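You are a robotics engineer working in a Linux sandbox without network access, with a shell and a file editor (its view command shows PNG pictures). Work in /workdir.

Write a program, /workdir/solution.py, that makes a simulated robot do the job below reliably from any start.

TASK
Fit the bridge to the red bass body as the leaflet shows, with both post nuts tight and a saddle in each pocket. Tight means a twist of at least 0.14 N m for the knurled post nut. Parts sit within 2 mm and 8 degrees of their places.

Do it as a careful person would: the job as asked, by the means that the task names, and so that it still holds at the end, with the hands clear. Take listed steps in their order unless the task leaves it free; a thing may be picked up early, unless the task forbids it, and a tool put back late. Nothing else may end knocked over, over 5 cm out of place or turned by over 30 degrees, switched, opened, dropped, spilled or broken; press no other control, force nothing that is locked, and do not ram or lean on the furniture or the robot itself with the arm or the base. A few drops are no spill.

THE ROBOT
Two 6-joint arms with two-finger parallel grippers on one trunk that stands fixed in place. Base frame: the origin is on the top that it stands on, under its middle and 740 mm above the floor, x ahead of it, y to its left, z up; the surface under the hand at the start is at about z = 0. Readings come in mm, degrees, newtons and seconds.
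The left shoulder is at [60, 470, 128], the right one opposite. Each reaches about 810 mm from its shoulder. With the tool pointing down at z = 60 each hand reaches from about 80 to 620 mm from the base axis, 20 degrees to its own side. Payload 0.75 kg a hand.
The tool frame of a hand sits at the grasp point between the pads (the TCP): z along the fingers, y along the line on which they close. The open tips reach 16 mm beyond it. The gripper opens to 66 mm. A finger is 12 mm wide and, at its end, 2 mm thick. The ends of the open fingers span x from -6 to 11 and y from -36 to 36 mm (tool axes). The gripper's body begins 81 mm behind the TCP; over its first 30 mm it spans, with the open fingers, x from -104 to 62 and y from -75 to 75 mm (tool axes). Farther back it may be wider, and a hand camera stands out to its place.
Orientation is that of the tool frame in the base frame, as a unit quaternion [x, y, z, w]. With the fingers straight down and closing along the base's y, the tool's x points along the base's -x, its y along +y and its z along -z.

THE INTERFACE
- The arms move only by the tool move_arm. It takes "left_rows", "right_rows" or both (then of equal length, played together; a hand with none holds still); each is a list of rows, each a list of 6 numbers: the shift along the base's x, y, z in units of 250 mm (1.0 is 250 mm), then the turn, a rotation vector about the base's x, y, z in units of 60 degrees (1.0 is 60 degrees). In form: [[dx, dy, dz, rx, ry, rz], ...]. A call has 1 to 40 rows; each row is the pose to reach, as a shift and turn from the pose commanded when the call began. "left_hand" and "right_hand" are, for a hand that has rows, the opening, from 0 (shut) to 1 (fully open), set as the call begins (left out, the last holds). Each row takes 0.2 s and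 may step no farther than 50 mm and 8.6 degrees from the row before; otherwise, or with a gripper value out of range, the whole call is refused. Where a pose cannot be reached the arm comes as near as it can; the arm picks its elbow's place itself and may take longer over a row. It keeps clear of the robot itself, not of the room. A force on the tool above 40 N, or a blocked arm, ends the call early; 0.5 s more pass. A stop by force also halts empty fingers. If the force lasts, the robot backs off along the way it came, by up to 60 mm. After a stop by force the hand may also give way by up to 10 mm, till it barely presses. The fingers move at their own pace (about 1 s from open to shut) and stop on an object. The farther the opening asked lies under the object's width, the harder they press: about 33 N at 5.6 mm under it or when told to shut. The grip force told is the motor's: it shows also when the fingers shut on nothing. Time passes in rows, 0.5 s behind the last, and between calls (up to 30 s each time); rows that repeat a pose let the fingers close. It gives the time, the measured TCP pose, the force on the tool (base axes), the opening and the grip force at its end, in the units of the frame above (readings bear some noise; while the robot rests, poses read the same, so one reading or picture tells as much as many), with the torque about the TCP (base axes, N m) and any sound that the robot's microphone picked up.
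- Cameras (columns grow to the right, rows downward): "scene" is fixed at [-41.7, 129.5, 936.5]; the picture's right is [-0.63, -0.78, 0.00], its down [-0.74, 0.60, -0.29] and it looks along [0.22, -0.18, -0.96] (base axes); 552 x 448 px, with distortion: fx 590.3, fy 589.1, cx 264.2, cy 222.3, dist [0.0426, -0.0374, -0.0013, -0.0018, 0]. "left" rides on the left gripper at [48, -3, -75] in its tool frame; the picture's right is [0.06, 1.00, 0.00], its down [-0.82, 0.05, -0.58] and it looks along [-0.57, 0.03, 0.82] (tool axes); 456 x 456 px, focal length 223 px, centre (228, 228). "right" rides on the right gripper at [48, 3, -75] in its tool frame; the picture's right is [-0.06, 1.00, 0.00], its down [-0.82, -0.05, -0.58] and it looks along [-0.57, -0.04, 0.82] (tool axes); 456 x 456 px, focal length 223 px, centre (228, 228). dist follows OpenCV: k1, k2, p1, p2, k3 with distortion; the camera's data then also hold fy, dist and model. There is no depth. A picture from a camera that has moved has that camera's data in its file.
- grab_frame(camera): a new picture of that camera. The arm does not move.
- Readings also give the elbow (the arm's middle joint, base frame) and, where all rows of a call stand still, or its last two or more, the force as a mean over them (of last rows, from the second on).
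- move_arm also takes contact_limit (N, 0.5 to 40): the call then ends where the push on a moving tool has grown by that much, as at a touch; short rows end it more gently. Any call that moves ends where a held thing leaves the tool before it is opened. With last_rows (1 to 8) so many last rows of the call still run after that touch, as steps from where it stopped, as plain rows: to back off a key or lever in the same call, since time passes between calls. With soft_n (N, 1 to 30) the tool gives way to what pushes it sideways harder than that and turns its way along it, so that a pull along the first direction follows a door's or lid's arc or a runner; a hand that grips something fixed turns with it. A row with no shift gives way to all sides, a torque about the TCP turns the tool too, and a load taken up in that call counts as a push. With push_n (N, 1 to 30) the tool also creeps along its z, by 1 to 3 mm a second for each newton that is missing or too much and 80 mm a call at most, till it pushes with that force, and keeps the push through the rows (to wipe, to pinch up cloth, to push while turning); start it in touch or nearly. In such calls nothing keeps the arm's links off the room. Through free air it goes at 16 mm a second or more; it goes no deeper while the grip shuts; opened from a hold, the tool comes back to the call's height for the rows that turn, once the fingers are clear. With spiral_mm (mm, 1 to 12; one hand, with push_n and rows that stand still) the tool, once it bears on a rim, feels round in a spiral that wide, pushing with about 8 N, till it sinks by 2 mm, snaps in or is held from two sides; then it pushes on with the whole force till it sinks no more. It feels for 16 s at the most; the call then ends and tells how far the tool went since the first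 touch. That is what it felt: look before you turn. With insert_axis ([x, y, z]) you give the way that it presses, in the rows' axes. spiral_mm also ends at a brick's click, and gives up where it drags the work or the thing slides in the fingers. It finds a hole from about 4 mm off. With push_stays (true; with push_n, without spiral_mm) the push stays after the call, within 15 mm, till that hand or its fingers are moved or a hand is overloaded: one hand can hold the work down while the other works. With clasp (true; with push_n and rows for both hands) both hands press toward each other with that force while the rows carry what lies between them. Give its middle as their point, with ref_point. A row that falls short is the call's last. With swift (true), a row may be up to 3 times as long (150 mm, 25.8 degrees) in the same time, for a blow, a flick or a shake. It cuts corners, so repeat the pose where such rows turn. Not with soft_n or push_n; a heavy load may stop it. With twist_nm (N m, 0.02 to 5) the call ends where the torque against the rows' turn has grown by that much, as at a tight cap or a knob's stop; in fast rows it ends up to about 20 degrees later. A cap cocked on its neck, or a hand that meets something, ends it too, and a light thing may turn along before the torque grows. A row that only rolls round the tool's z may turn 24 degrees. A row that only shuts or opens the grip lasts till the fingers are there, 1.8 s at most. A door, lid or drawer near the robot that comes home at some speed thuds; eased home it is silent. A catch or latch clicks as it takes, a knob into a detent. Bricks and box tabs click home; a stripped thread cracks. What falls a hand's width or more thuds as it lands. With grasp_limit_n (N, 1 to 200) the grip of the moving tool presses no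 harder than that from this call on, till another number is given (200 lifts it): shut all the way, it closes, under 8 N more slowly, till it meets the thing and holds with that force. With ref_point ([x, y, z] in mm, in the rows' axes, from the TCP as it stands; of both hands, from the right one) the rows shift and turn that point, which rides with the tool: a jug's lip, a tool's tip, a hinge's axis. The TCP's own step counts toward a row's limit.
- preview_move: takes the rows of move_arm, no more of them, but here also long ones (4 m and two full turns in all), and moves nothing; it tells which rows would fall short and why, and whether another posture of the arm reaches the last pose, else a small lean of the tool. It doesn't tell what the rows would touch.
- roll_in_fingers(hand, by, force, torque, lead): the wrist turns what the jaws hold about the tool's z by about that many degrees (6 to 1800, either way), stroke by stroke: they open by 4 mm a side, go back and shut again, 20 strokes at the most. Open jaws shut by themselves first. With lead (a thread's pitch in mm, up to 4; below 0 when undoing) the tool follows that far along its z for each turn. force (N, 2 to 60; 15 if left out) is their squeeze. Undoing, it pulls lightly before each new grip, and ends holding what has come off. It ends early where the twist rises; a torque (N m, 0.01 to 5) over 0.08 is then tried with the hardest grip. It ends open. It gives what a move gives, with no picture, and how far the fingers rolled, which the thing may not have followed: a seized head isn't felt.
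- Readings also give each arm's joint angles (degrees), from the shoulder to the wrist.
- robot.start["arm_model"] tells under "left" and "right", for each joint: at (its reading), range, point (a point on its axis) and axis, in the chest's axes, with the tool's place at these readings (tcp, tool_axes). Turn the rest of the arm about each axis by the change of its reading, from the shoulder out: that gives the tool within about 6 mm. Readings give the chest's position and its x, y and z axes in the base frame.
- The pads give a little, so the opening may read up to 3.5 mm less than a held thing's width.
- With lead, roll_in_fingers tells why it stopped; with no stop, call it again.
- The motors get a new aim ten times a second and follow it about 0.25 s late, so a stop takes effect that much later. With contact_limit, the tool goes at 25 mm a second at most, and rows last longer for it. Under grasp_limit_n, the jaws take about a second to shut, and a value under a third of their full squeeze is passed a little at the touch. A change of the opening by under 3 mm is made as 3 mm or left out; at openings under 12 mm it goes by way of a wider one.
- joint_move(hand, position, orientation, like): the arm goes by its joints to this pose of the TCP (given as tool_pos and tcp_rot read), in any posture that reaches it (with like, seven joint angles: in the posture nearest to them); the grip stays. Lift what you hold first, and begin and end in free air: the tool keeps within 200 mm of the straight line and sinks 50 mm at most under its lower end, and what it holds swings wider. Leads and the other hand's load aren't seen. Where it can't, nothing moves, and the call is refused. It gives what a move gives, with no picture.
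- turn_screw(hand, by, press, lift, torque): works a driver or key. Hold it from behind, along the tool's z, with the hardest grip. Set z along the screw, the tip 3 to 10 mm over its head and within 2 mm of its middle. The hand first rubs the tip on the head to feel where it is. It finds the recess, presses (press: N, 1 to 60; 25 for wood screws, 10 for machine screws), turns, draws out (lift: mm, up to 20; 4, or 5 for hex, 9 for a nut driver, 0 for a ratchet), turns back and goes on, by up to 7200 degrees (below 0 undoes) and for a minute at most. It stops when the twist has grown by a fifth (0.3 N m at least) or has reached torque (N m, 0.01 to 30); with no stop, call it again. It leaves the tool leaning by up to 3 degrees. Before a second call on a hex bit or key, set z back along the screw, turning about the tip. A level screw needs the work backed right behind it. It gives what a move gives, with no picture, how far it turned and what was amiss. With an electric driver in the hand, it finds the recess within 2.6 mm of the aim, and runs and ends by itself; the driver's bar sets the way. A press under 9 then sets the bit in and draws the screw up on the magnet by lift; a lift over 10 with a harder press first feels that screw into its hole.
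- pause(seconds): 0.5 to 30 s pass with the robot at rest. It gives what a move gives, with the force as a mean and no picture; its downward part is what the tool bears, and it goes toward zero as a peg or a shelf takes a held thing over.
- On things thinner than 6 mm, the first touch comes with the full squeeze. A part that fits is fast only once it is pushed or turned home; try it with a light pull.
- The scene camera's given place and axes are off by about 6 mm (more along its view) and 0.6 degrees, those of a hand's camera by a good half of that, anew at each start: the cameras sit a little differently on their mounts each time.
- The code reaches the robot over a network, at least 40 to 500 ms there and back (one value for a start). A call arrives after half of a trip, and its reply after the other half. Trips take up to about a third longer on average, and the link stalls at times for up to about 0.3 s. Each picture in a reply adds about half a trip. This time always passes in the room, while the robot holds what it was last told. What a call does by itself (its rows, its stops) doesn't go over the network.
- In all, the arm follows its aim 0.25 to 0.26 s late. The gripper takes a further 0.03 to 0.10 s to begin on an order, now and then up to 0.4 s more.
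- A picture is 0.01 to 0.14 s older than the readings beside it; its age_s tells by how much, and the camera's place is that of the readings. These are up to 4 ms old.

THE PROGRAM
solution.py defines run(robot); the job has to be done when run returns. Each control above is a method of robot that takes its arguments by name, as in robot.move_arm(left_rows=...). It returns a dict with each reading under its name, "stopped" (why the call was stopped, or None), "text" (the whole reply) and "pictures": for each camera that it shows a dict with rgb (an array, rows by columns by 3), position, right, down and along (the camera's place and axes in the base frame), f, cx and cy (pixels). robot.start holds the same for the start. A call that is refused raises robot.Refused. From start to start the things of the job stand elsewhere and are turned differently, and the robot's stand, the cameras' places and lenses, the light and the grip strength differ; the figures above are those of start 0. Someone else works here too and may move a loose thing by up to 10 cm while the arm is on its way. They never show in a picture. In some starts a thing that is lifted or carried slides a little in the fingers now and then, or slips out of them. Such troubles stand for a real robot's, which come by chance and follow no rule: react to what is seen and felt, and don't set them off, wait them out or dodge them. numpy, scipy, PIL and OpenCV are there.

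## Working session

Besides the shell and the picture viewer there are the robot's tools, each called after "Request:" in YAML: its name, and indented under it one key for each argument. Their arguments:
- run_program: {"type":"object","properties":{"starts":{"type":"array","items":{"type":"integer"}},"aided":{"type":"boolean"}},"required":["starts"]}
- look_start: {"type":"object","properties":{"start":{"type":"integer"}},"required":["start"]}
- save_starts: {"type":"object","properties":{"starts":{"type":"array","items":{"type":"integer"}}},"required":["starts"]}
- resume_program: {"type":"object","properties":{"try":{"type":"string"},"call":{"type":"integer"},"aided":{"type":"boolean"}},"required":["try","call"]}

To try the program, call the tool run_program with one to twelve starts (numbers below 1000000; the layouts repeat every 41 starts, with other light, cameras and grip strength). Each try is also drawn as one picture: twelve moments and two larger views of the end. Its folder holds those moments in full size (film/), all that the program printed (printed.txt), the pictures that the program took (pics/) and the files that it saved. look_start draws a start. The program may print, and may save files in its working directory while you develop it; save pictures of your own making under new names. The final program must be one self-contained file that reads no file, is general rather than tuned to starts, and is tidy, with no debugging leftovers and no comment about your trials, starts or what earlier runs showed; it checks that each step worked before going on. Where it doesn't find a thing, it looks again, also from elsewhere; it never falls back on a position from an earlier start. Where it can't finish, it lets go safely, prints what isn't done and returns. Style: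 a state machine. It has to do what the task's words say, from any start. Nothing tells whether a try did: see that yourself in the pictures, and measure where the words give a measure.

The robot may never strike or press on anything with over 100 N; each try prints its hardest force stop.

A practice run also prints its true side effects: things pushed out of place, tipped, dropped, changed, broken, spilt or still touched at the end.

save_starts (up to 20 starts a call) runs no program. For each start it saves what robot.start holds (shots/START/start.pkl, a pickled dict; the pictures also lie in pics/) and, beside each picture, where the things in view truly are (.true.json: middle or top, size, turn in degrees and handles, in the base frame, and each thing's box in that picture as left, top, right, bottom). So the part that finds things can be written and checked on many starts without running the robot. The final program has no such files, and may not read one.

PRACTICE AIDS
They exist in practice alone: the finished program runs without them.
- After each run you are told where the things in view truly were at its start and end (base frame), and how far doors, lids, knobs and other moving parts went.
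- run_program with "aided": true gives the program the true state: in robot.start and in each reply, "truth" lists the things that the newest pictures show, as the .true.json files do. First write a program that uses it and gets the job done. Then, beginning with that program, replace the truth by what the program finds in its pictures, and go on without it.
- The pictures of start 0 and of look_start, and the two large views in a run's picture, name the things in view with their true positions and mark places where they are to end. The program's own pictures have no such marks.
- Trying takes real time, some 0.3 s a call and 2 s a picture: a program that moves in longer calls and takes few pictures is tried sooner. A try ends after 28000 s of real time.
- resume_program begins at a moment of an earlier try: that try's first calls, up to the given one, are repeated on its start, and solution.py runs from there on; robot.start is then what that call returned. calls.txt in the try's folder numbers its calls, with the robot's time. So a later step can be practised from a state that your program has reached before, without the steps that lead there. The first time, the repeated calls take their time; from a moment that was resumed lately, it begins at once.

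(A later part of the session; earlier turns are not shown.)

```bash
cd /workdir && cat src/5_cell.py
```

```text
# ------------------------------------------------------------------ moving, seeing and planning

# width between the pads, opening on the way down, the tips' height, the part's middle along the tool's x
Grip = namedtuple('Grip', 'width opening height along')
GRIPS = {'bar': Grip(28, 44, 1.8, 3.), 'nut': Grip(17, 33, 1.8, 0.5), 'saddle': Grip(12, 28, 5.2, 2.5)}
SPINS = {'bar': 180, 'nut': 30, 'saddle': 90}               # between the ways of closing the fingers on a part
LEANS = (0, 6, -6, 12, -12, 18, -18, 25, -25, 32, -32, 40, -40)
HOVER = 40.
BRIDGE_EDGES = np.vstack([BODY_EDGES, bar_outline(WHEEL_TOP + BAR_TOP)])
SEAT_EDGES = np.vstack([bar_outline(), POCKET_EDGES]) + np.eye(12)[2] * WHEEL_TOP
# grip: the tool's pose in the part's frame; across: the part's axis between the pads; direct: it can be fitted so
Plan = namedtuple('Plan', 'cost arm grip across direct')


def grip_pose(kind, lean):
    """The tool's pose in the frame of a part that stands upright."""
    grip = GRIPS[kind]
    middle = grip.along if lean == 0 else 3.5
    height = max(grip.height, 1.2 + 5.5 * abs(np.sin(np.radians(lean))))
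    return shift(z=height + 2.5) @ turn(y=lean) @ DOWN @ shift(-middle, 0, 2.5 - TIP)


def backed(T, distance):
    return T @ shift(z=-distance)


class Slot:
    """A part's place, in the body's frame.  A nut is `started` once it hangs on its thread."""

    def __init__(self, kind, x, y, z):
        self.kind, self.pose = kind, shift(x, y, z)
        self.started, self.filled, self.strokes, self.twists = False, False, 0, []


class Cell:
    """The robot and what it knows of the table.

    `parts` are the loose parts, `part` is the one in work, `held` its pose in the tool's frame while it is
    held.  `mirages` are places where something proved not to be a part.
    """

    def __init__(self, robot):
        self.robot = robot
        self.left, self.right = self.arms = [Arm(robot, side) for side in ('left', 'right')]
        self.arm = self.fitter = self.right
        self.calibration = Calibration(self.arms)
        self.body = self.part = self.plan = self.held = self.slot = None
        self.terrain, self.parts, self.mirages = Terrain(), [], []
        self.slots = [Slot('bar', 0, 0, WHEEL_TOP)] + [Slot('nut', x, 0, WHEEL_TOP + BAR_TOP) for x in POSTS]
        self.slots += [Slot('saddle', x, y, WHEEL_TOP + BAR_TOP - POCKET_DEPTH) for x, y in POCKETS[::-1]]

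    # ---- getting about

    def hull(self, arm):
        spheres = hand_hull(arm.opening)
        if self.held is not None and self.plan.arm is arm:
            spheres = np.vstack([spheres, carried(self.held, part_hull(self.part.kind))])
        return spheres

    def gap(self, T, hull, parts=()):
        return self.terrain.clearance(carried(T, hull), parts) if self.terrain.built else 99.

    def drawn_in(self, arm, q, height, radius):
        """Joint angles like q, with the tool at least this high and at most this far from the shoulder."""
        T = arm.true_pose(q)
        outward = (T[:3, 3] - arm.shoulder) * [1, 1, 0]
        for pull in range(int(max(0, norm(outward) - radius)), 300, 15):
            via = arm.solve(shift(*-pull * outward[:2] / norm(outward), max(0, height - T[2, 3])) @ T, q)
            if via is not None:
                return via
        return q

    def route(self, arm, goal):
        """Aims that lead to the goal, as clear of everything as can be."""
        hull, routes = self.hull(arm), []
        for rank, (height, radius) in enumerate([(0, 999), (110, 999), (140, 520), (190, 440), (250, 360), (320, 330)]):
            for ends in ((0, 1), (0,), (1,))[:3 if rank else 1]:
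                stops = [arm.aim] + [self.drawn_in(arm, (arm.aim, goal)[end], height, radius) for end in ends] + [goal]
                aims = [q for a, b in zip(stops, stops[1:]) if norm(a - b) > 0.01 for q in arm.sweep(a, b)] or [goal]
                poses = [arm.true_pose(q) for q in [arm.aim] + aims]
                poses += [moved(A, between(B, A) / 2) for A, B in zip(poses, poses[1:])]
                gaps = [min(self.gap(T, hull), T[2, 3] - TIP - 10) for T in poses]
                allowed = min(20, gaps[0] - 1, gaps[len(aims)] - 1)
                if min(gaps) >= allowed:
                    return aims
                routes.append((allowed - min(gaps), len(routes), aims))
        DBG.note('tight route', round(min(routes)[0], 1), round(allowed, 1))  #dbg
        return min(routes)[2]

    def travel(self, arm, T, rows=12, opening=None):
        """Takes the tool to T through free air, and lets it settle there."""
        goal = arm.solve(T)
        if goal is None:
            raise Setback('a pose is out of reach')
        for other in self.arms:
            if other is not arm:
                self.park(other)
        self.arm = arm
        arm.settle(self.route(arm, goal), rows, lead=False, trust=0.3, opening=opening)

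    def park(self, arm):
        rest = shift(320, np.sign(arm.shoulder[1]) * 400, 290) @ DOWN
        if norm(arm.tool[:3, 3] - rest[:3, 3]) > 60:
            self.arm = arm
            arm.follow(self.route(arm, arm.solve(rest)))

    def viewpoint(self, arm, target, distances, heading, ahead):
        """A reachable pose, clear of everything, from which the camera sees the target above the fingers; or None."""
        outward = np.degrees(np.arctan2(*(target - arm.shoulder)[1::-1]))
        for distance, lean in product(distances, (0, 12, -12, 24, 36)):
            attitude = turn(z=outward + heading) @ turn(y=-lean) @ DOWN
            ray = (attitude @ turn(y=-ahead))[:3, 2]
            T = shift(*target - distance * ray - attitude[:3, :3] @ arm.mount[:3, 3]) @ attitude
            clear = self.gap(T, hand_hull(FULL_OPENING)) > 25 and T[2, 3] > (60 if self.terrain.built else 170)
            if clear and arm.stretch(T) > 12 and arm.solve(T) is not None:
                return T
        return None

    # ---- seeing

    @staticmethod
    def find_fingers(views):
        """Sets the camera's place on the gripper from the open fingers' outline in these pictures."""
        edges, arm, mounts = finger_edges(FULL_OPENING), views[0].arm, []
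        for view in views:
            view.refresh()
            view.hidden[:] = False
            fit = max((fit_edges(view, lambda eye: edges, view.tool, [5, 5, 5, .02, .02, .02], view.tool @ shift(x, y),
                                 (8, 5, 3, 2, 1.5, 1.5)) for x in (-6, -2, 2, 6) for y in (-4, 0, 4)),
                      key=lambda fit: fit.matched)
            DBG.note('fingers', arm.side, fit.matched, round(fit.share, 2), between(fit.pose, view.tool)[:3])  #dbg
            mounts.append((fit.share, between(inverse(fit.pose) @ view.pose, arm.mount)[:3]))
        best = max(share for share, _ in mounts)
        if best < 0.6:
            raise Setback(f'the {arm.side} camera does not show its fingers')
        change = np.median([change for share, change in mounts if share > best - 0.1], axis=0)
        arm.first_mount = shift(*change) @ arm.first_mount

    def sight_body(self, view):
        """Looks for the body's marks anywhere in the picture and calibrates the arm by them.  Returns the picture."""
        view.refresh()
        spread = [30, 30, 15, 5, 5, 20]
        X = find_body(view, spread, self.body and self.body.pose)
        if X is not None:
            self.cover_fitted(view, X)
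            fit = fit_edges(view, EDGES['body'], X, spread, reaches=(2, 1.5, 1.5))
            DBG.note('body', view.arm.side, fit.matched, round(fit.share, 2), between(fit.pose, np.eye(4)))  #dbg
            if fit.share > 0.85 and fit.matched >= 70:
                self.body = self.body or Thing('body', flattened(fit.pose))
                self.calibration.add_pose(view, self.body, fit)
                self.calibration.solve()
        return view

    def cover_fitted(self, view, site, first=0):
        for slot in self.slots[first:]:
            if slot.filled:
                view.cover(placed(site @ slot.pose, CORNERS[slot.kind]))

    def sight_parts(self, view):
        """Pairs the parts in a picture with the known ones, however far off the arm reads, and calibrates by them."""
        view.refresh()
        self.cover_fitted(view, self.body.pose)
        found = find_parts(view)[0]
        pairs = [(part, X) for kind, X in found for part in self.parts
                 if part.kind == kind and norm((part.pose - X)[:2, 3]) < 50]
        offsets = np.array([(part.pose - X)[:2, 3] for part, X in pairs] + [np.zeros(2)])
        agree = norm(offsets[:, None] - offsets[:-1]) < 13
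        best = np.argmax(agree.sum(axis=1) - norm(offsets) / 25)
        pairs = [pair for pair, agrees in zip(pairs, agree[best]) if agrees]
        for kind, X in found:
            if not any(X is other for _, other in pairs):
                self.parts.append(Thing(kind, shift(*offsets[best]) @ X))
                pairs.append((self.parts[-1], X))
        for part, X in pairs:
            self.calibration.add_bearing(view, part, X, 3. if part.kind == 'bar' else 1.5)
        self.calibration.solve()

    def notice(self, view):
        """Brings the loose parts and the terrain up to date.  Returns the parts in the picture with their poses."""
        view.refresh()
        self.cover_fitted(view, self.body.pose)
        found, clear = find_parts(view)
        self.terrain.add(view, clear)
        table, around = view.colours().table, np.r_[[[0, 0, 0]], circle([0, 0, 0], 9, ANY, 8)[:, :3]]
        self.parts = [part for part in self.parts if norm(part.middle - view.pose[:3, 3]) > 1.5 * view.pose[2, 3]
                      or not view.lookup(table, view.project(part.middle + around)).all()]
        view.refresh()
        return [(self.known(kind, X), X) for kind, X in found]

    def known(self, kind, X):
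        """The loose part at X, which is entered in the list if it is new."""
        for part in self.parts:
            if part.kind == kind and norm(part.middle - middle_of(kind, X)) < 18:
                return part
        DBG.note('new', kind, X[:3, 3])  #dbg
        self.parts.append(Thing(kind, X))
        return self.parts[-1]

    def levels(self, kind, point):
        """The heights on which a part that shows at this point may lie."""
        return np.unique(self.terrain.around(point, 40 if kind == 'bar' else 9)[:, 2].clip(0, POST_TOP))

    def rummage(self, view, kind, point):
        """Looks round a point for a fallen part, also on the body and the bridge, and enters it in the list."""
        view.refresh()
        self.cover_fitted(view, self.body.pose, 1)
        known = [part.middle for part in self.parts] + self.mirages
        spots = self.terrain.around(point, 130)
        spots = np.vstack([spots + [offset, offset, 7] for offset in (0, 2)])
        for spot in likely_spots(view, kind, spots[spots[:, 2] < 80]):
            pixel = view.project(spot[:3, 3])
            if all(norm(view.on_level(pixel, middle[2]) - middle) > 13 for middle in known):
                fit = max(fallen_fits(view, kind, spot, self.levels(kind, spot[:3, 3])),
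                          key=lambda fit: credit(view, kind, fit))
                DBG.note('rummage', kind, fit.matched, round(credit(view, kind, fit), 2), between(fit.pose, np.eye(4)))  #dbg
                DBG.show(view, fit, 'rummage')  #dbg
                if credit(view, kind, fit) > 0.7:
                    self.parts.append(Thing(kind, fit.pose, doubtful=True))
                    return

    def judge(self, views):
        """How well these pictures bear out the likeliest pose of the part in work, and that pose."""
        kind, middle = self.part.kind, self.part.middle
        guesses, near = [self.part.pose], middle + np.mgrid[-14:15:2, -14:15:2, :1].reshape(3, -1).T
        for view in views:
            view.refresh()
            self.cover_fitted(view, self.body.pose, 1)
            for spot in islice(likely_spots(view, kind, near), 1):
                fits = fallen_fits(view, kind, spot, self.levels(kind, middle))
                guesses += [fit.pose for fit in sorted(fits, key=lambda fit: -credit(view, kind, fit))[:5]]
        verdicts = sorted((fit_in_all(views, kind, X) for X in guesses), key=lambda verdict: -verdict[0])
        DBG.note('judge', [(round(float(s), 2), int(tilt_of(X)), int(X[2, 0] * 90), int(middle_of(kind, X)[2])) for s, X in verdicts[:9]], between(verdicts[0][1], np.eye(4)), DBG.truth(self))  #dbg
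        return verdicts[0]

    def enter(self, part, X):
        """Enters a part in the list at the pose X, in place of any double."""
        part.pose = X @ FLIPPED if part.kind == 'nut' and X[:3, 2] @ part.pose[:3, 2] < 0 else X
        self.parts = [other for other in self.others(part)
                      if other.kind != part.kind or norm(other.middle - part.middle) > 10] + [part]

    def resight(self, view, afresh=False):
        """Measures the part in work anew; afresh, also a little way off and turned any way round."""
        part, kind = self.part, self.part.kind
        seen = [X for known, X in self.notice(view) if known.kind == kind and norm(known.middle - part.middle) < 25]
        flat = lies_flat(kind, part.pose)
        spread = [4, 4, 1.2, 0.5, 0.5, 15] if flat else [4, 4, 2, 3, 3, 5]
        if kind == 'nut' and abs(part.pose[2, 2]) > 0.7:
            spread[5] = 0.01
        self.cover_fitted(view, self.body.pose, 1)
        fits = [fit_edges(view, EDGES[kind], part.pose, spread, shift(z=z) @ part.pose) for z in (0, 2.5, -2.5)]
        if afresh and tilt_of(part.pose) < 3:
            fits += [search_edges(view, kind, [X @ turn(z=yaw) for yaw in RESTS[kind][0][1]], spread)
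                     for X in [part.pose] + seen]
        elif afresh:
            fits.append(search_edges(view, kind, [part.pose], spread))
        fit = max(fits, key=quality)
        DBG.note('measure', kind, fit.matched, round(fit.share, 2), round(credit(view, kind, fit), 2), between(fit.pose, np.eye(4)), DBG.truth(self) if afresh else '')  #dbg
        DBG.show(view, fit, kind)  #dbg
        if (credit(view, kind, fit) < 0.55) if afresh else (fit.share < (0.3 if kind == 'nut' else 0.5)):
            raise Setback(f'the {kind} is not as it was')
        change = between(fit.pose, part.pose)
        self.enter(part, fit.pose if afresh or not flat else moved(part.pose, change * [1, 1, 0, 0, 0, 1]))
        return shift(z=fit.pose[2, 3] - part.pose[2, 3]) @ part.pose

    def sight_held(self, view):
        """Measures anew how the part sits in the fingers.  Returns whether the picture shows that clearly."""
        kind, was = self.part.kind, view.tool @ self.held
        if view.opening < GRIPS[kind].width - 4:
            raise Setback(f'the {kind} has slipped out')
        starts = [view.tool @ shift(x, 0, z) @ self.held for x, z in ((0, 0), (2.5, 0), (-2.5, 0), (0, 3), (0, 6))]
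        fit = max((fit_edges(view, EDGES[kind], was, [2, 0.4, 1, 1, 3, 1], X, frame=view.tool) for X in starts),
                  key=lambda fit: credit(view, kind, fit) - 0.02 * norm((fit.pose - was)[:3, 3]))
        DBG.note('in hand', fit.matched, round(fit.share, 2), round(credit(view, kind, fit), 2), 'change', between(inverse(view.tool) @ fit.pose, self.held), 'at', (inverse(view.tool) @ fit.pose)[:3, 3], 'width', view.opening)  #dbg
        DBG.show(view, fit, 'held')  #dbg
        clear = credit(view, kind, fit) > 0.5
        if clear:
            self.held = inverse(view.tool) @ fit.pose
        return clear

    def site(self, view):
        """The body's pose as this picture shows it, by its marks and by the bar once that is on."""
        self.cover_fitted(view, self.body.pose, 1)
        edges, fits = BRIDGE_EDGES if self.slots[0].filled else BODY_EDGES, []
        for x, y in sorted(np.mgrid[-8:9:4, -8:9:4].reshape(2, -1).T.tolist(), key=norm):
            fits.append(fit_edges(view, lambda eye: edges, self.body.pose @ shift(x, y), [3, 3, 0.7, 0.3, 0.3, 1.5],
                                  reaches=(6, 4, 3, 2, 1.5, 1.5)))
            if fits[-1].share > 0.8:
                break
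        fit = max(fits, key=lambda fit: fit.matched)
        DBG.note('site', fit.matched, round(fit.share, 2), between(fit.pose, self.body.pose))  #dbg
        DBG.show(view, fit, 'site')  #dbg
        if fit.share < 0.5:
            self.body = None
            raise Setback('the body is not where it was')
        if fit.matched < 25:
            return self.body.pose
        self.body = Thing('body', shift(z=fit.pose[2, 3]) @ flattened(fit.pose))
        if self.slot.kind == 'saddle':
            spread = [0.3, 0.3, 0.1, 0.03, 0.03, 0.3]
            fit = fit_edges(view, lambda eye: SEAT_EDGES, fit.pose, spread, reaches=(1.5, 1.5))
        return fit.pose

    def sits(self, view, slot):
        """Whether the picture shows the slot's part in its place."""
        view.refresh()
        kind, place = slot.kind, self.site(view) @ slot.pose
        view.refresh()                      # takes the masks off the fitted parts

        def model(eye):
            edges = EDGES[kind](eye)
            return edges[edges[:, 2] > POCKET_DEPTH + 0.5] if kind == 'saddle' else edges

        spread = [0.2, 0.2, 3, 0.1, 0.1, 0.01] if kind == 'nut' else [0.3, 0.3, 3, 1, 1, 1]
        fit = max((fit_edges(view, model, place @ shift(z=z), spread) for z in (0, 3, 6)), key=quality)
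        off = between(fit.pose, place)
        DBG.note('fitted', kind, fit.matched, round(fit.share, 2), round(credit(view, kind, fit), 2), off, DBG.truth(self))  #dbg
        DBG.show(view, fit, 'fitted' + kind)  #dbg
        there = credit(view, kind, fit) > (0.3 if kind == 'nut' else 0.6)
        return there and norm(off[:2]) < 1.5 and off[2] < 1.5 and norm(off[3:]) < 4

    # ---- planning

    def others(self, part):
        return [other for other in self.parts if other is not part]

    def plans(self, part):
        """Ways to take hold of a part."""
        kind, hull, others = part.kind, hand_hull(GRIPS[part.kind].opening), self.others(part)
        for spin in range(0, 360, SPINS[kind]):
            across = rotation([0, 0, spin])[:, 1]
            x, y, slope = part.pose[:3, :3] @ across
            upright = shift(*part.middle) @ turn(z=np.degrees(np.arctan2(-x, y))) @ inverse(MIDDLE[kind])
            for lean, arm in product(LEANS if abs(slope) < 0.5 else (), self.arms):
                low = upright @ grip_pose(kind, lean)
                stretch = min(arm.stretch(low), arm.stretch(backed(low, HOVER)) + 4)
                if stretch < 11:
                    continue
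                grip = inverse(part.pose) @ low
                askew = 180 - tilt_of(grip)
                direct = arm is self.fitter and askew < 4 and (kind != 'saddle' or spin % 180 == 0)
                gap = min(self.gap(low, hull, others), self.gap(backed(low, HOVER / 2), hull, others))
                cost = crowding(gap) + 0.02 * max(0, 30 - gap) + 0.15 * abs(lean) + 0.15 * max(0, 20 - stretch)
                cost += 8 * (not direct) + 0.5 * max(0, askew - 55) + 20 * abs(slope)
                cost += 0.006 * norm(between(low, arm.tool)[3:])
                cost += sum(6 if norm(between(low, T)[3:]) < 15 else 2 for T in part.tried)
                yield Plan(cost, arm, grip, across, direct)

    def best_plan(self, part):
        for plan in sorted(self.plans(part), key=lambda plan: plan.cost):
            q = plan.arm.solve(part.pose @ plan.grip)
            if q is not None and abs(q[5]) < 160:
                return plan
        return None

    def free_spot(self):
        """Where to set the held part down, as near upright as the hand can lean, for the fitting hand to take it."""
        kind, arm, others = self.part.kind, self.plan.arm, self.others(self.part)
        hull, body, spots = hand_hull(GRIPS[kind].opening), part_hull(kind), []
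        grips = [turn(z=spin) @ grip_pose(kind, 0) for spin in range(0, 360, 90 if kind == 'nut' else 180)]
        lean = np.degrees(np.arctan2(self.held[0, 2], -self.held[2, 2]))
        righted = resting(kind, pose(axes=rotation((np.clip(lean, -40, 40) - lean) * self.held[1, :3])))
        for x, y in np.mgrid[100:440:20, -200:240:20].reshape(2, -1).T:
            if self.gap(shift(x, y), part_hull('nut'), others) < 12:
                continue
            for yaw in range(0, 360, 30):
                X = lying(x, y, yaw)
                T = X @ righted @ inverse(self.held)
                cost = 0.01 * norm((X - arm.tool)[:2, 3]) + 0.01 * norm(between(T, arm.tool)[3:])
                cost += crowding(self.gap(X, body, others), 25) / 3 + crowding(self.gap(T, hull, others), 14)
                cost += crowding(arm.stretch(backed(T, HOVER)) - 12, 25) / 4
                cost += min(crowding(self.gap(X @ grip, hull, others), 14) for grip in grips)
                cost += crowding(self.fitter.stretch(backed(X @ grips[0], HOVER)) - 12, 25) / 4
                spots.append((cost, len(spots), X @ righted))
        for cost, _, X in sorted(spots):
            q = arm.solve(X @ inverse(self.held))
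            if q is not None and abs(q[5]) < 160:
                DBG.note('spot', round(cost, 1), between(X, np.eye(4))[PLANAR])  #dbg
                return X
        raise Setback(f'there is no room to set the {kind} down')
```

```bash
cd /workdir && cat src/6_job.py src/9_run.py
```

```text
# ------------------------------------------------------------------ the state machine

# how far above its place a part first meets the posts or the pocket's rim
ENTRY = {'bar': POST_TOP - WHEEL_TOP, 'nut': POST_TOP - WHEEL_TOP - BAR_TOP, 'saddle': POCKET_DEPTH}
THREAD = 3.5                                # how far above its place the thread's start stops a nut
STROKE = 168.                               # the wrist turns a nut from minus this angle to plus this angle
TIGHT = 0.14                                # N m
MOST_STROKES = 14                           # twice as many as the post's thread takes
MOST_STATES = 80                            # that may go into one part


class Job(Cell):
    """Each state is a method that returns the next state, or raises a Setback."""

    def __init__(self, robot):
        super().__init__(robot)
        self.surveys = self.searches = self.heading = 0

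    def run(self):
        state, spent = self.survey, Counter()
        while state:
            spent[self.slot] += 1
            if spent[self.slot] > MOST_STATES or self.surveys > 6 or self.searches > 2:
                state = self.finish
            try:
                DBG.state(self, state)  #dbg
                state = state()
            except (Setback, self.robot.Refused) as setback:
                print('Setback:', setback)
                state = {self.finish: None, self.recover: self.survey}.get(state, self.recover)
        for slot in self.slots:
            if not slot.filled:
                print(f'Not done: the {slot.kind} at {slot.pose[0, 3]:+.0f} mm along the bridge.')

    # ---- finding things

    def survey(self):
        """Looks the table over with both hands' cameras, calibrates the arms, and maps what stands about."""
        self.body, self.parts, views = None, [], {arm: [] for arm in self.arms}
        inward = 25 * (self.surveys % 3)
        self.surveys += 1
        for arm in (self.right, self.left) if self.held is None else (self.arm,):
            side = np.sign(arm.shoulder[1])
            for x, y, lean in ((450, 190, 25), (430, 170, 0), (280, 170, 0), (120, 170, 0)):
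                self.travel(arm, shift(x - inward, side * (y - inward), 235) @ turn(y=-lean) @ DOWN,
                            opening=FULL_OPENING if self.held is None else None)
                views[arm].append(arm.look())
            if self.held is None:
                self.find_fingers(views[arm])
            for view in views[arm]:
                self.sight_body(view)
        if self.body is None:
            self.seek_body(views)
        if self.held is None:
            helper, self.fitter = sorted(self.arms, key=lambda arm: arm.stretch(self.body.pose @ DOWN))
            middle, distances = placed(self.body.pose, [0, -40, 45]), range(260, 420, 20)
            for arm, headings in ((self.fitter, (0, 90, -90, 180)), (helper, (0, -35, 35))):
                views[arm] += [self.sight_body(view) for view in self.views_of(arm, middle, headings, distances[:6])]
                if arm is helper and self.parts:
                    nearest = sorted((part.middle for part in self.parts), key=lambda p: norm(p - helper.shoulder))
                    views[arm] += self.views_of(arm, np.mean(nearest[:3], axis=0), (0, 90, -90), distances)
                for view in views[arm][::-1]:
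                    self.sight_parts(view)
        self.terrain = Terrain()
        for arm in self.arms:
            if sum(sighting.arm is arm for sighting in self.calibration.sightings) > 3:
                for view in views[arm]:
                    self.notice(view)
        self.terrain.build(self.body.pose, self.slots)
        DBG.world(self)  #dbg
        return self.choose if self.held is None else self.set_down

    def seek_body(self, views):
        """Looks for the body's marks from more sides, over the middle of what these pictures show red."""
        cells = Terrain.CELLS + [0, 0, BODY_TOP]
        red = np.any([view.lookup(view.colours().red, view.project(cells)) for arm in views for view in views[arm]], 0)
        if red.any():
            middle = np.median(cells[red], axis=0)
            arm = self.nearer_arm(middle)
            for view in self.views_of(arm, middle, (0, 90, -90, 45, -45, 180), range(300, 420, 20)):
                views[arm].append(self.sight_body(view))
                if self.body:
                    return
        raise Setback('the body is not in sight')

    def nearer_arm(self, target):
        if self.held is not None:
            return self.arm
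        return max(self.arms, key=lambda arm: min(0, 540 - norm(target - arm.shoulder)) + 40 * (arm is self.arm))

    def views_of(self, arm, target, headings, distances, ahead=22):
        """Pictures of a target from those of these sides that the arm can reach."""
        for heading in headings:
            T = self.viewpoint(arm, target, distances, heading, ahead)
            if T is not None:
                self.travel(arm, T, opening=FULL_OPENING if self.held is None else None)
                yield arm.look()

    def choose(self):
        """Picks the next empty place, in the leaflet's order, and a part for it: one on the body, or the handiest."""
        self.part, self.slot = None, next((slot for slot in self.slots if not slot.filled), None)
        self.terrain.build(self.body.pose, self.slots)
        if self.slot is None:
            return self.review
        if self.slot.started:
            return self.screw
        plans = {part: self.best_plan(part) for part in self.parts if part.kind == self.slot.kind}
        costs = {part: (plan.cost if plan else 30) + 8 * len(part.tried) - 60 * (part.middle[2] > BODY_TOP)
                 for part, plan in plans.items() if plan or part.doubtful}
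        if not costs:
            return self.search
        self.part = min(costs, key=costs.get)
        return self.examine if self.part.doubtful else self.approach

    def retrace(self):
        """Looks round the place where the part in work was lost, till it turns up."""
        kind, place, known = self.part.kind, self.part.middle, list(self.parts)
        wanted = sum(slot.kind == kind and not slot.filled for slot in self.slots)
        place[2] = self.terrain.around(place, 20)[:, 2].clip(0, POST_TOP).mean()

        def found():
            alike = [part for part in self.parts if part.kind == kind]
            return len(alike) >= wanted or any(part not in known for part in alike)

        for heading, distance in ((0, 270), (0, 180), (90, 180), (-90, 180), (180, 180), (30, 200), (-30, 200)):
            if found():
                break
            for view in self.views_of(self.nearer_arm(place), place, [heading], range(distance, 420, 20), ahead=12):
                self.notice(view)
                if not found() and distance < 250:
                    self.rummage(view, kind, place)
        for part in self.parts:
            part.doubtful |= part not in known and self.part.doubtful
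        return self.choose

    def search(self):
        """Looks all over the table and the body for a part of the kind wanted."""
        self.searches += 1
        kind, site, known, self.mirages = self.slot.kind, self.body.pose[:3, 3], list(self.parts), []
        targets = [np.array([x, y, 0.]) for x in (60, 220, 380, 540) for y in (-320, -160, 0, 160, 320)]
        targets.sort(key=lambda target: norm(target - site - [100, 170, 0]))
        for target in targets + [placed(self.body.pose, [0, y, BODY_TOP]) for y in (0, 0, -120)]:
            self.heading = wrapped(self.heading + 70, 170)
            distances = range(200 if target[2] else 260, 520, 40)
            for view in islice(self.views_of(self.nearer_arm(target), target, (self.heading, 0), distances, 14), 1):
                self.notice(view)
                if target[2] or self.searches > 1:
                    self.rummage(view, kind, target)
            if any(part.kind == kind and part not in known for part in self.parts):
                self.searches -= 1
                break
        return self.choose

    def examine(self):
        """Looks from several sides at a part that may have toppled, to tell how it lies."""
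        part, arm = self.part, self.nearer_arm(self.part.middle)
        headings = np.array([0, 110, -110, 55, -55]) + 25 * len(part.tried)
        views = list(islice(self.views_of(arm, part.middle, headings, range(150, 330, 15)), 3))
        for slot in self.slots:
            near = norm(middle_of(part.kind, self.body.pose @ slot.pose) - part.middle) < 12
            if near and slot.kind == part.kind != 'nut' and not slot.filled:
                if sum(self.sits(view, slot) for view in views) > len(views) / 2:
                    self.parts, slot.filled = self.others(part), True
                    return self.choose
        score, X = self.judge(views) if views else (0, None)
        if score < 0.55:
            self.parts = self.others(part)
            self.mirages.append(part.middle)
            return self.retrace
        part.doubtful = False
        self.enter(part, X)
        for slot in self.slots:
            off = between(part.pose, self.body.pose @ slot.pose)
            on_post = norm(off[:2]) < 4 and off[2] > -5 and tilt_of(part.pose) < 12
            if on_post and slot.kind == part.kind == 'nut' and not slot.filled:
                self.parts, slot.started = self.others(part), True
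                return self.choose
        return self.approach

    # ---- fetching a part

    def approach(self):
        """Hovers over the part until a close look has settled how to take it."""
        for attempt in range(6):
            plan = self.best_plan(self.part)
            if plan is None:
                raise Setback(f'the {self.part.kind} is out of reach')
            DBG.note('plan', self.part.kind, plan.arm.side, round(plan.cost, 1), plan.direct, between(self.part.pose @ plan.grip, DOWN))  #dbg
            self.plan, hover = plan, backed(self.part.pose @ plan.grip, HOVER)
            off = plan.arm.miss(hover)
            if attempt and norm(off[:2]) < 4 + 2 * attempt and abs(off[2]) < 14 and norm(off[3:]) < 10:
                return self.grasp
            self.travel(plan.arm, hover, opening=GRIPS[self.part.kind].opening)
            self.resight(plan.arm.look(), afresh=True)
        raise Setback(f'the {self.part.kind} does not stay put')

    def grasp(self):
        """Steers the fingers down round the part, shuts them and lifts it."""
        arm, grip, kind = self.arm, self.plan.grip, self.part.kind
        arm.glide(backed(self.part.pose @ grip, 14), rows=20, trust=0.5)
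        X = self.resight(arm.look())
        for _ in range(4):
            arm.land(backed(X @ grip, 14), [4, 3, 6, 2, 2, 3], 4)
            arm.land(X @ grip, [0.9, 1.4, 1.2, 1, 1, 1.5])
            X = self.resight(arm.look())
            DBG.note('grasp off', arm.miss(X @ grip))  #dbg
            if (np.abs(arm.miss(X @ grip)) < [1.8, 3, 2.3, 3, 3, 4]).all():
                break
        else:
            raise Setback(f'the fingers do not get round the {kind}')
        middle = inverse(arm.tool) @ X @ MIDDLE[kind]
        squaring = np.degrees(np.cross(middle[:3, :3] @ self.plan.across, [0, 1, 0]))
        arm.set_fingers(0)
        if not -2.5 < arm.opening - GRIPS[kind].width < 1.8:
            raise Setback(f'the fingers did not shut on the {kind}')
        self.held = moved(middle, np.r_[0, -middle[1, 3], 0, squaring]) @ inverse(MIDDLE[kind])
        self.parts = self.others(self.part)
        arm.glide(arm.in_reach(backed(arm.tool, HOVER)), rows=8, trust=0.3)
        self.sight_held(arm.look())
        if not self.plan.direct:
            return self.set_down
        return {'bar': self.fit_bar, 'nut': self.start_nut, 'saddle': self.fit_saddle}[kind]

    def set_down(self):
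        """Sets the held part down where the fitting hand can take it."""
        arm, X = self.arm, self.free_spot()
        self.travel(arm, shift(z=25) @ X @ inverse(self.held))
        clear = self.sight_held(arm.look())
        arm.glide(shift(z=4) @ X @ inverse(self.held), rows=20, trust=0.5)
        for depth in (0.5, 1.5, 3):
            arm.glide(shift(z=-depth) @ X @ inverse(self.held), trust=0)
            if (arm.tool @ self.held - X)[2, 3] < 1.2:
                break
        left = arm.tool @ self.held
        self.part = Thing(self.part.kind, left if tilt_of(X) > 3 else flattened(left), tilt_of(X) > 3 or not clear)
        self.parts.append(self.part)
        self.open_fingers()
        self.withdraw()
        return self.examine if self.part.doubtful else self.approach

    def open_fingers(self):
        self.arm.set_fingers(GRIPS[self.slot.kind].opening)
        self.held = None

    def withdraw(self):
        self.arm.glide(self.arm.in_reach(backed(self.arm.true_pose(self.arm.aim), HOVER)), rows=8, trust=0.3)

    # ---- fitting a part

    def seat_for(self, site, angle):
        """The tool's pose that puts the held part in its place; for a nut, with the wrist rolled to this angle."""
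        place, arm = site @ self.slot.pose, self.fitter
        if self.slot.kind == 'nut':
            T = arm.in_reach(place @ DOWN @ shift(z=-TIP))
            q = arm.solve(T)
            return place @ DOWN @ turn(z=0 if q is None else angle - arm.clockwise * q[5]) @ shift(*-self.held[:3, 3])
        seats = [place @ turn(z=spin) @ inverse(self.held) for spin in (0, 180)]
        return max(seats, key=lambda T: -T[:3, 0] @ site[:3, 0])

    def sight_seat(self):
        """Takes a picture of the held part and of the site.  Returns the tool's pose that seats the part."""
        view, kind = self.fitter.look(), self.slot.kind
        if not self.sight_held(view):
            raise Setback(f'the {kind} does not show clearly in the fingers')
        if tilt_of(self.held) < 170 or kind == 'nut' and (abs(self.held[0, 3]) > 2.5 or self.held[2, 3] > TIP + 6.5):
            raise Setback(f'the {kind} has slid in the fingers')
        X = view.tool @ self.held
        view.cover(placed(X, CORNERS[kind]))
        site = self.site(view)
        DBG.note('part from place', between(X, site @ self.slot.pose), DBG.truth(self))  #dbg
        return self.seat_for(site, self.fitter.rolled)

    def over(self, seat, height):
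        return self.fitter.in_reach(shift(z=height) @ seat)

    def height_over(self, seat):
        return (self.fitter.tool - seat)[2, 3]

    def line_up(self):
        """Brings the held part just above its place.  Returns the tool's pose that seats it."""
        arm, kind = self.fitter, self.slot.kind
        self.travel(arm, self.over(self.seat_for(self.body.pose, -STROKE), ENTRY[kind] + 18))
        seat = self.sight_seat()
        arm.glide(self.over(seat, ENTRY[kind] + 9), trust=0.7)
        arm.land(self.over(seat, ENTRY[kind] + 3.5), [0.8, 0.8, 1.5, 0.4, 0.4, 0.6], 5)
        return self.sight_seat()

    def press(self, seat, height, enough):
        """Lowers the held part to this height over its seat, and steers against any drift till it is below `enough`."""
        arm, aim = self.fitter, np.array([0., 0., height])
        for _ in range(5):
            arm.settle(arm.line(arm.in_reach(shift(*aim) @ seat), 0.8), trust=0)
            off = ((arm.tool - seat) @ self.held)[:3, 3]
            DBG.note('pressed', aim, off, np.array(arm.reply[arm.side + '_wrist_force']))  #dbg
            if off[2] < enough or arm.blocked:
                return
            aim -= [*0.7 * off[:2], 1.5 * (norm(off[:2]) < 1 or off[2] > ENTRY[self.slot.kind] + 1)]

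    def off_seat(self, seat):
        """How far the held part is from its place, after a look whether it has slid in the fingers."""
        place = seat @ self.held
        self.sight_held(self.fitter.look())
        DBG.note('off seat', (self.fitter.tool @ self.held - place)[:3, 3], DBG.truth(self))  #dbg
        return (self.fitter.tool @ self.held - place)[:3, 3]

    def start_over(self, seat):
        """Lifts the held part off what it has met, and aims anew."""
        self.fitter.land(self.over(seat, ENTRY[self.slot.kind] + 3), [0.8, 0.8, 2, 0.5, 0.5, 0.6], 3)
        return self.sight_seat()

    def fit_bar(self):
        """Slips the bar over both posts and lowers it onto their wheels."""
        seat = self.line_up()
        for _ in range(6):
            self.press(seat, ENTRY['bar'] - 5, ENTRY['bar'] - 2.5)
            seat = self.sight_seat()
            if self.height_over(seat) < ENTRY['bar'] - 1.5:
                self.press(seat, -1, 1.5)
                seat = self.sight_seat()
                if self.height_over(seat) < 2.5:
                    return self.inspect
            seat = self.start_over(seat)
        raise Setback('the bar does not go over the posts')

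    def fit_saddle(self):
        """Lowers the saddle into its pocket."""
        seat = self.line_up()
        for _ in range(6):
            self.press(seat, -0.5, 1.6)
            if self.off_seat(seat)[2] < 2.2:
                return self.inspect
            seat = self.start_over(seat)
        raise Setback('the saddle does not go into its pocket')

    def inspect(self):
        """Lets the part go and checks that it sits in its place."""
        self.open_fingers()
        self.withdraw()
        self.slot.filled = self.sits(self.fitter.look(), self.slot)
        if not self.slot.filled:
            self.doubt(self.slot)
        return self.choose

    def doubt(self, slot, attitude=np.eye(4)):
        """Counts a slot's part as loose again, to be examined."""
        slot.started, slot.filled, slot.strokes = False, False, 0
        self.parts.append(Thing(slot.kind, self.body.pose @ slot.pose @ attitude, doubtful=True))

    def start_nut(self):
        """Sets the nut on its post and gives it the first turn.  A nut that sinks past the thread is upside down."""
        arm, seat = self.fitter, self.line_up()
        for _ in range(6):
            self.press(seat, THREAD + 0.5, THREAD + 1.1)
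            arm.settle(arm.line(arm.in_reach(shift(z=-5) @ arm.true_pose(arm.aim)), 0.8), trust=0)
            off = self.off_seat(seat)
            if off[2] < THREAD - 2.2:
                self.held = self.held @ FLIPPED
                raise Setback('the nut is upside down')
            if norm(off[:2]) < 2 and self.thread_takes():
                self.open_fingers()
                return self.screw
            seat = self.start_over(seat)
        raise Setback('the thread does not take the nut')

    def thread_takes(self):
        """Gives the held nut one turn and pulls lightly.  Returns whether it hangs on."""
        arm, self.slot.started = self.fitter, True
        arm.roll(STROKE, 10)
        turned = arm.tool
        arm.glide(arm.in_reach(shift(z=6) @ turned), rows=16, trust=0)
        DBG.note('pulled', between(arm.tool, turned), arm.opening)  #dbg
        self.slot.started = self.height_over(turned) < 3
        if not self.slot.started:
            arm.roll(-STROKE)
        return self.slot.started

    def get_round_nut(self, angle, along, height):
        """Rolls the wrist to this angle over the nut on its post, and steers the open fingers down round it."""
        arm = self.fitter

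        def aim(site, rise=0.):
            T = site @ self.slot.pose @ shift(z=height + rise + TIP) @ DOWN
            return arm.in_reach(T @ turn(z=yaw_of(inverse(T) @ arm.tool)) @ shift(x=-along))

        if norm(arm.miss(aim(self.body.pose))[:3]) > 25:
            self.travel(arm, aim(self.body.pose, 25), opening=GRIPS['nut'].opening)
        else:
            arm.follow(arm.line(arm.in_reach(shift(z=8) @ arm.true_pose(arm.aim))))
        arm.roll(angle)
        T = aim(self.site(arm.look()))
        arm.land(T, [0.9, 1.3, 1.3, 1, 1, 3])
        DBG.note('centre', arm.miss(T), DBG.truth(self))  #dbg
        if (np.abs(arm.miss(T)[:3]) > 3).any():
            raise Setback('the fingers do not get round the nut')

    def shut_on_nut(self):
        self.fitter.set_fingers(0)
        if self.fitter.opening < GRIPS['nut'].width - 4:
            self.doubt(self.slot)
            raise Setback('the nut is off its post')

    def screw(self):
        """Runs the nut down, a stroke of the wrist at a time, till the twist rises."""
        self.slot.strokes += 1
        if self.slot.strokes > MOST_STROKES:
            self.doubt(self.slot, FLIPPED)
            raise Setback('the nut turns without going down')
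        self.get_round_nut(-STROKE, 0.7, 3.2)
        self.shut_on_nut()
        stopped = self.fitter.roll(STROKE, 10, twist_nm=0.1)
        self.open_fingers()
        return self.tighten if stopped else self.screw

    def tighten(self):
        """Takes the nut low and with the pads' middle, and turns it on in small steps, measuring the twist."""
        arm, slot, twists = self.fitter, self.slot, []
        self.get_round_nut(-50, 2.2, 2.2)
        friction = np.mean([arm.nudge() for _ in range(7)])
        self.shut_on_nut()
        while len(twists) < 24 and sum(twist > TIGHT / 2 for twist in twists) < 14:
            twists.append(arm.nudge() - friction)
        self.open_fingers()
        slot.twists.append(np.convolve(twists, np.ones(3) / 3, 'valid').max())
        DBG.note('tight', round(friction, 3), np.array(twists), np.array(slot.twists), arm.reply[arm.side + '_gripper_force'], DBG.truth(self))  #dbg
        if slot.twists[-1] < 0.6 * TIGHT:
            return self.screw
        if slot.twists[-1] < 1.3 * TIGHT and sum(twist > 0.6 * TIGHT for twist in slot.twists) < 4:
            return self.tighten
        if max(slot.twists) < TIGHT:
            print(f'Not sure: the fingers slip on a nut at {max(slot.twists):.2f} N m.')
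        slot.filled = True
        self.withdraw()
        return self.choose

    # ---- ending, and setbacks

    def review(self):
        """Looks at the finished bridge from several sides, till each nut and saddle has been seen in its place."""
        self.slot, unseen, middle = self.slots[-1], self.slots[1:], placed(self.body.pose, [0, 0, 60])
        for view in self.views_of(self.fitter, middle, (-50, 130, 40, -140, 0), range(170, 400, 20), 6):
            unseen = [slot for slot in unseen if not self.sits(view, slot)]
            if not unseen:
                return self.finish
        for slot in unseen:
            if slot.kind == 'nut':
                slot.filled = False
            else:
                self.doubt(slot)
        return self.choose

    def recover(self):
        """Gets the hand clear after a setback, and finds out if it still holds its part."""
        arm, part = self.arm, self.part
        if self.held is not None:
            arm.set_fingers(0)
            if self.slot.started or arm.opening < GRIPS[part.kind].width - 4:
                part.pose, part.doubtful, self.held = arm.tool @ self.held, True, None
        elif part in self.parts:
            part.tried.append(arm.tool)
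            part.doubtful = True
        if self.held is None and self.slot:
            arm.set_fingers(max(arm.opening, GRIPS[self.slot.kind].opening))
        if arm.tool[2, 3] < 110:
            arm.play(arm.line(arm.in_reach(backed(arm.tool, HOVER))))
        if self.body is None or not self.terrain.built:
            return self.survey
        if self.held is not None:
            return self.set_down
        return self.retrace if part and part not in self.parts and not self.slot.started else self.choose

    def finish(self):
        """Sets down what is still held and takes both hands away."""
        for _ in range(3):
            try:
                if self.held is not None:
                    self.set_down()
            except Setback:
                self.recover()
        for arm in (self.arm, *self.arms):
            self.park(arm)


def run(robot):
    robot = DBG.begin(robot)  #dbg
    Job(robot).run()
    DBG.end()  #dbg
```

```bash
cd /workdir && cat src/debug.py dev/run.py dev/fault.py dev/sum.sh dev/ed.py dev/off.py
```

```text
# ------------------------------------------------------------------ development only
import pickle, os, sys, time
np.set_printoptions(precision=2, suppress=True, linewidth=200)
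class Logged:
    def __init__(s, robot): s._r = robot; s.start = robot.start; s.Refused = robot.Refused; s.n = 0; s.log = []
    def __getattr__(s, name):
        if name.startswith('_'): raise AttributeError(name)
        f = getattr(s._r, name)
        def call(**k):
            o = f(**k); s.n += 1
            s.log.append((name, {a: b for a, b in k.items()}, {a: b for a, b in o.items() if a != 'pictures'}))
            if name not in ('grab_frame', 'preview_move') and (o.get('stopped') or name != 'move_arm' or set(k) & {'push_n', 'spiral_mm', 'twist_nm'}):
                print('   #%d' % s.n, name, {a: b for a, b in k.items() if 'rows' not in a}, 'stopped:', o.get('stopped'), '|', ' '.join(l for l in o['text'].split('\n') if 'sound' in l or 'heard' in l))
            elif 'sound' in o.get('text', ''): print('   #%d' % s.n, 'SOUND', [l for l in o['text'].split('\n') if 'sound' in l])
            return o
        return call
    def __reduce__(s): return (int, (0,))
class Debug:
    robot = None; fits = {}; count = 0; quiet = False
    def note(s, *a):
        if not s.quiet: print('#%d' % (s.robot.n if s.robot else 0), *a)
    def fit(s, view, fit, points, good, shown):
        if len(s.fits) > 1500: del s.fits[next(iter(s.fits))]
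        s.fits[id(fit.covariance)] = (fit.covariance, view.project(points), good, shown)
    looks = {}
    def look(s, arm):
        s.looks[s.robot.n] = (arm.side, arm.joints, arm.opening, arm.errors, arm.first_mount, arm.balance)
    def landing(s, arm):
        s.last_landing = between(arm.true_pose(arm.joints), arm.true_pose(arm.aim))
    def show(s, view, fits, name, half=None, sc=None):
        fits = [f for f in ([fits] if isinstance(fits, Fit) else fits) if id(f.covariance) in s.fits]
        U = np.vstack([s.fits[id(f.covariance)][1][s.fits[id(f.covariance)][3]] for f in fits] + [np.zeros((0, 2))])
        if not len(U): U = np.array([[0, 0], [456, 456.]])
        lo, hi = U.min(0), U.max(0); half = half or int(max(40, (hi - lo).max() / 2 + 15)); c = ((lo + hi) / 2).astype(int)
        sc = 300 / half / 2 * (1.5 if half > 70 else 1)
        im = cv2.copyMakeBorder((255 * (view.rgb[..., ::-1] / 255.) ** .75).astype(np.uint8), half, half, half, half, 0)[c[1]:c[1] + 2 * half, c[0]:c[0] + 2 * half]
        im = cv2.resize(im, None, fx=sc, fy=sc, interpolation=cv2.INTER_CUBIC)
        for f in fits:
            _, uv, good, shown = s.fits[id(f.covariance)]
            for u, g, sh in zip(uv - c + half, good, shown):
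                if sh: cv2.circle(im, tuple(np.round(((u + .5) * sc - .5) * 16).astype(int)), 13, (255, 255, 0) if g else (255, 0, 255), -1, cv2.LINE_AA, 4)
        if s.robot is None: s.image = im; return
        os.makedirs('dbg', exist_ok=True); s.count += 1
        cv2.imwrite('dbg/%03d_%s.png' % (s.robot.n, name), im)
    def world(s, job):
        for a in job.arms: print(a.side, 'errors', a.errors)
        print('body', between(job.body.pose, np.eye(4))[PLANAR], 'parts', [(p.kind, *np.round(between(p.pose, np.eye(4))[PLANAR]).astype(int).tolist()) for p in job.parts])
        print('chi', [(x.arm.side[0] + x.thing.kind[:2], round(float(norm(Calibration.linearise(x)[0])), 1)) for x in job.calibration.sightings if x.thing.kind == 'body' or norm(Calibration.linearise(x)[0]) > 2])
        h = job.terrain.height; im = cv2.applyColorMap((255 * np.sqrt(np.minimum(h, 265) / 265)).astype(np.uint8), cv2.COLORMAP_VIRIDIS)
        im = cv2.resize(im.transpose(1, 0, 2)[::-1], None, fx=2, fy=2, interpolation=cv2.INTER_NEAREST)
        for p in job.parts:
            for x, y, z, r in carried(p.pose, part_hull(p.kind)):
                cv2.circle(im, (int((x + 100) / 2), int((480 - y) / 2)), int(r / 2), {'bar': (255, 255, 255), 'nut': (0, 0, 255), 'saddle': (0, 255, 255)}[p.kind], -1)
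        cv2.imwrite('terrain.png', im)
    def state(s, job, state):
        print('#%d' % s.robot.n, '==', state.__name__, job.slots.index(job.slot) if job.slot else '')
        job.next = state.__name__
        s.checkpoint(job, job.next)
    def checkpoint(s, job, name):
        import copy
        j = copy.copy(job)
        if j.terrain is not None:
            j.terrain = copy.copy(j.terrain); j.terrain.distance = None
        os.makedirs('ck', exist_ok=True)
        class P(pickle.Pickler):
            def persistent_id(self, o):
                return o.__name__ if isinstance(o, type) and globals().get(o.__name__) is o and o.__module__ == __name__ else None
        import gzip
        with gzip.open('ck/%03d_%s.pkl' % (s.robot.n, name), 'wb', 1) as f: P(f, protocol=1).dump(j)
    def load(s, path, robot=None):
        import gzip
        class U(pickle.Unpickler):
            def persistent_load(self, name): return globals().get(name, Job)
        with gzip.open(path, 'rb') as f: j = U(f).load()
        if j.terrain.built and j.body: j.terrain.build(j.body.pose, j.slots)
        j.robot = robot
        for a in j.arms: a.robot = robot
        return j
    def truth(s, job):
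        T = s.robot.log[-1][2].get('truth') if s.robot else None
        if not T: return ''
        bar = [t for t in T if t['name'] == 'bridge bar']; c = job.fitter.tool[:3, 3]
        t = min(T, key=lambda t: norm(np.array(t['centre']) - c))
        return 'TRUE', t['centre'], t['yaw'], t['tilt']
    def resume(s, run, call, robot):
        import glob
        robot.n = call
        return s.load(sorted(glob.glob('/workdir/runs/%s/ck/%03d_*.pkl' % (run, call)), key=os.path.getmtime)[-1], robot)
    def begin(s, robot):
        s.robot = Logged(robot); s.t0 = time.time(); return s.robot
    def end(s):
        pickle.dump((s.robot.start, s.robot.log, s.looks), open('log.pkl', 'wb')); print('calls', s.robot.n, 'real s', round(time.time() - s.t0), 'cpu', round(time.process_time()))
DBG = Debug()
def run(robot):
    import traceback, contextlib, io
    robot = DBG.begin(robot); out = open('trace.txt', 'w', 1)
    with contextlib.redirect_stdout(out):
        try:
            if RESUME:
                job = DBG.resume(*RESUME, robot); job.survey_, first = job.survey, getattr(job, job.next)
                def once():
                    del job.survey
                    return first()
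                job.survey = once
            else: job = Job(robot)
            job.run()
        except Exception: traceback.print_exc(file=out)
        DBG.end()
    L = open('trace.txt').read().split('\n')
    print('\n'.join([l[:110] for l in L if l.startswith(('Setback', 'Not done'))][:12] + L[-2:]), 'CRASH' * any('Traceback' in l for l in L))
RESUME = None
class Faulty(Job):
    drops = 0
    def travel(job, arm, T, rows=12, opening=None):
        if not hasattr(job, 'rng'): job.rng = np.random.default_rng(int(abs(job.robot.start['left_tool_pos'][0]) * 10) + SEED)
        if job.held is not None and job.next in ('fit_bar', 'start_nut', 'fit_saddle') and job.drops < MOST and job.rng.random() < CHANCE[job.part.kind] and arm.solve(T) is not None:
            job.drops += 1
            aims = job.route(arm, arm.solve(T)); k = int(np.ceil(len(aims) * job.rng.random() ** 0.5))
            arm.follow(aims[:k]); arm.set_fingers(GRIPS[job.part.kind].opening + 6)
            t = [t for t in job.robot.grab_frame(camera='scene').get('truth', []) if job.part.kind in t['name'] and 'alnico' not in t['name']]
            print('DROP', job.part.kind, 'from', (arm.tool @ job.held)[:3, 3], [(x['centre'], x['tilt']) for x in t])
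            raise Setback('injected drop of the ' + job.part.kind)
        Job.travel(job, arm, T, rows, opening)
SEED, MOST, CHANCE = 0, 7, {'bar': 0.6, 'nut': 0.5, 'saddle': 0.4}
def run(robot):
    import traceback, contextlib, io
    robot = DBG.begin(robot); out = open('trace.txt', 'w', 1)
    with contextlib.redirect_stdout(out):
        try:
            if RESUME:
                job = DBG.resume(*RESUME, robot); job.survey_, first = job.survey, getattr(job, job.next)
                def once():
                    del job.survey
                    return first()
                job.survey = once
            else: job = Faulty(robot)
            job.run()
        except Exception: traceback.print_exc(file=out)
        DBG.end()
    L = open('trace.txt').read().split('\n')
    print('\n'.join([l[:60] for l in L if l.startswith(('Setback', 'Not done'))][:3] + L[-2:]), 'CRASH' * any('Traceback' in l for l in L))
RESUME = None
#!/bin/bash
# sum.sh RUN...: states and events in short
for r in "$@"; do echo "=== $r"; python3 - $r <<'P'
import sys,re
out=[];prev=None;cnt=0
for l in open('/workdir/runs/%s/trace.txt'%sys.argv[1]):
    m=re.match(r'#(\d+) == (\w+) ?(\d*)',l)
    if m:
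        if m.group(2) in('choose','recover') or m.group(2)==prev=='screw': continue
        prev=m.group(2); out.append('%s%s@%s'%(m.group(2),m.group(3),m.group(1)) if prev not in('grasp','inspect') else prev[0])
    elif l.startswith(('Setback','Not ','DROP','Traceback','calls')) or 'Error' in l:
        if 'injected' not in l: out.append('\n ['+l.strip().replace('Setback: ','').replace('.0','')[:150]+']')
print(' '.join(out))
P
done
def edit(path,*pairs):
    s=open(path).read()
    for a,b in pairs:
        assert s.count(a)==1,(path,a,s.count(a))
        s=s.replace(a,b)
    open(path,'w').write(s)
def cut(path,a,b,new):
    s=open(path).read(); i=s.index(a); j=s.index(b,i) if b else len(s)
    open(path,'w').write(s[:i]+new+s[j:])
G,V,A,W,C,J=['/workdir/src/'+n for n in ('1_geometry.py','2_vision.py','3_arm.py','4_world.py','5_cell.py','6_job.py')]
# offline access to a run:  r=Run('010_start0'); v=r.view(call)
exec(open('/workdir/tmp/lib.py').read())
import json,glob
sys.path.insert(0,'/workdir/dev'); from mont import mont
class Run:
    def __init__(s,d,st=None):
        s.d=d='/workdir/runs/'+d; L=pickle.load(open(d+'/log.pkl','rb'))
        if isinstance(L,list): s.start=pickle.load(open('/workdir/shots/%d/start.pkl'%(int(d.split('start')[1])),'rb')); s.log=L; s.looks={}
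        else: s.start,s.log,s.looks=L
        if 'arm_model' not in s.start or not {'right','left'}<=set(s.start.get('pictures',{})): s.start=pickle.load(open('/workdir/shots/%d/start.pkl'%(int(d.split('start')[1])%41),'rb'))
        s.job=Job(s); g=[i+1 for i,l in enumerate(s.log) if l[0]=='grab_frame']
        f=sorted(glob.glob(d+'/pics/*.png'),key=lambda p:int(os.path.basename(p).split('_')[0]))
        s.files=dict(zip(g,f[len(f)-len(g):])); s.grabs=g
    def view(s,n,own=True):
        side=s.log[n-1][1]['camera']; a=s.job.left if side=='left' else s.job.right
        if n in s.looks:
            _,a.joints,a.opening,e,m,a.balance=s.looks[n]
            if own: a.errors,a.first_mount=e,m
        else: a.take([l[2] for l in s.log[:n] if 'left_tool_pos' in l[2]][-1])
        pic=dict(s.start['pictures'][side]); pic['rgb']=cv2.imread(s.files[n])[...,::-1].copy()
        return View(pic,a)
def bundle(items,model,g0,gsig,rounds=(3,2,1.5,1.5,1.5)):
    """items: dict(view,X,sig,key); model(g,item,eye)->edges with a fixed count"""
    g=np.array(g0,float); keys=sorted({it['key'] for it in items},key=str); x=np.zeros((len(keys),6)); G=len(g)
    sig=np.array([[it['sig'] for it in items if it['key']==k][0] for k in keys],float)
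    for reach in rounds:
        R=[];J=[];W0=[]
        for it in items:
            k=keys.index(it['key']); X=it['Xf']=moved(it['X'],x[k]); v=it['view']; eye=it.setdefault('eye',placed(inverse(X),v.pose[:3,3])); E=model(g,it,eye)
            f,n,st,sh=find_edges(v,X,E,reach); P=placed(X,E[:,:3]); r=((f-v.project(P))*n).sum(1); j=np.zeros((len(r),G+6*len(keys)))
            j[:,G+6*k:G+6*k+6]=pixel_slopes(v,X,P,n)
            for i in range(G): j[:,i]=((v.project(placed(X,model(g+1e-3*np.eye(G)[i],it,eye)[:,:3]))-v.project(P))*n).sum(1)/1e-3
            R.append(r);J.append(j);W0.append(np.clip((st-2)/6,0,1)); it['fit']=Fit(X,np.eye(6),0,0); DBG.fit(v,it['fit'],P,(st>3)&(np.abs(r)<.6),sh); it['r']=r; it['st']=st
        r,J,w0=np.concatenate(R),np.vstack(J),np.concatenate(W0); z=np.r_[g,x.ravel()]; z0=np.r_[g0,0*x.ravel()]; W=np.diag(1/np.r_[gsig,sig.ravel()]**2); d=0*z
        for k in range(4):
            rr=r-J@d; w=4*w0/(1+(rr/max(.45,reach*.45/(1+k)))**2)**2; H=J.T@(J*w[:,None])+W; d=d+np.linalg.solve(H,J.T@(w*rr)-W@(z+d-z0))
        g=(z+d)[:G]; x=(z+d)[G:].reshape(-1,6)
    print('g',g,'\nsd',np.sqrt(np.diag(np.linalg.inv(H)))[:G],'rms',np.sqrt((w*rr**2).sum()/w.sum()).round(3))
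    return g,dict(zip(keys,x))
def picture(view,fits,half=None):
    DBG.show(view,fits,'',half); return DBG.image
```

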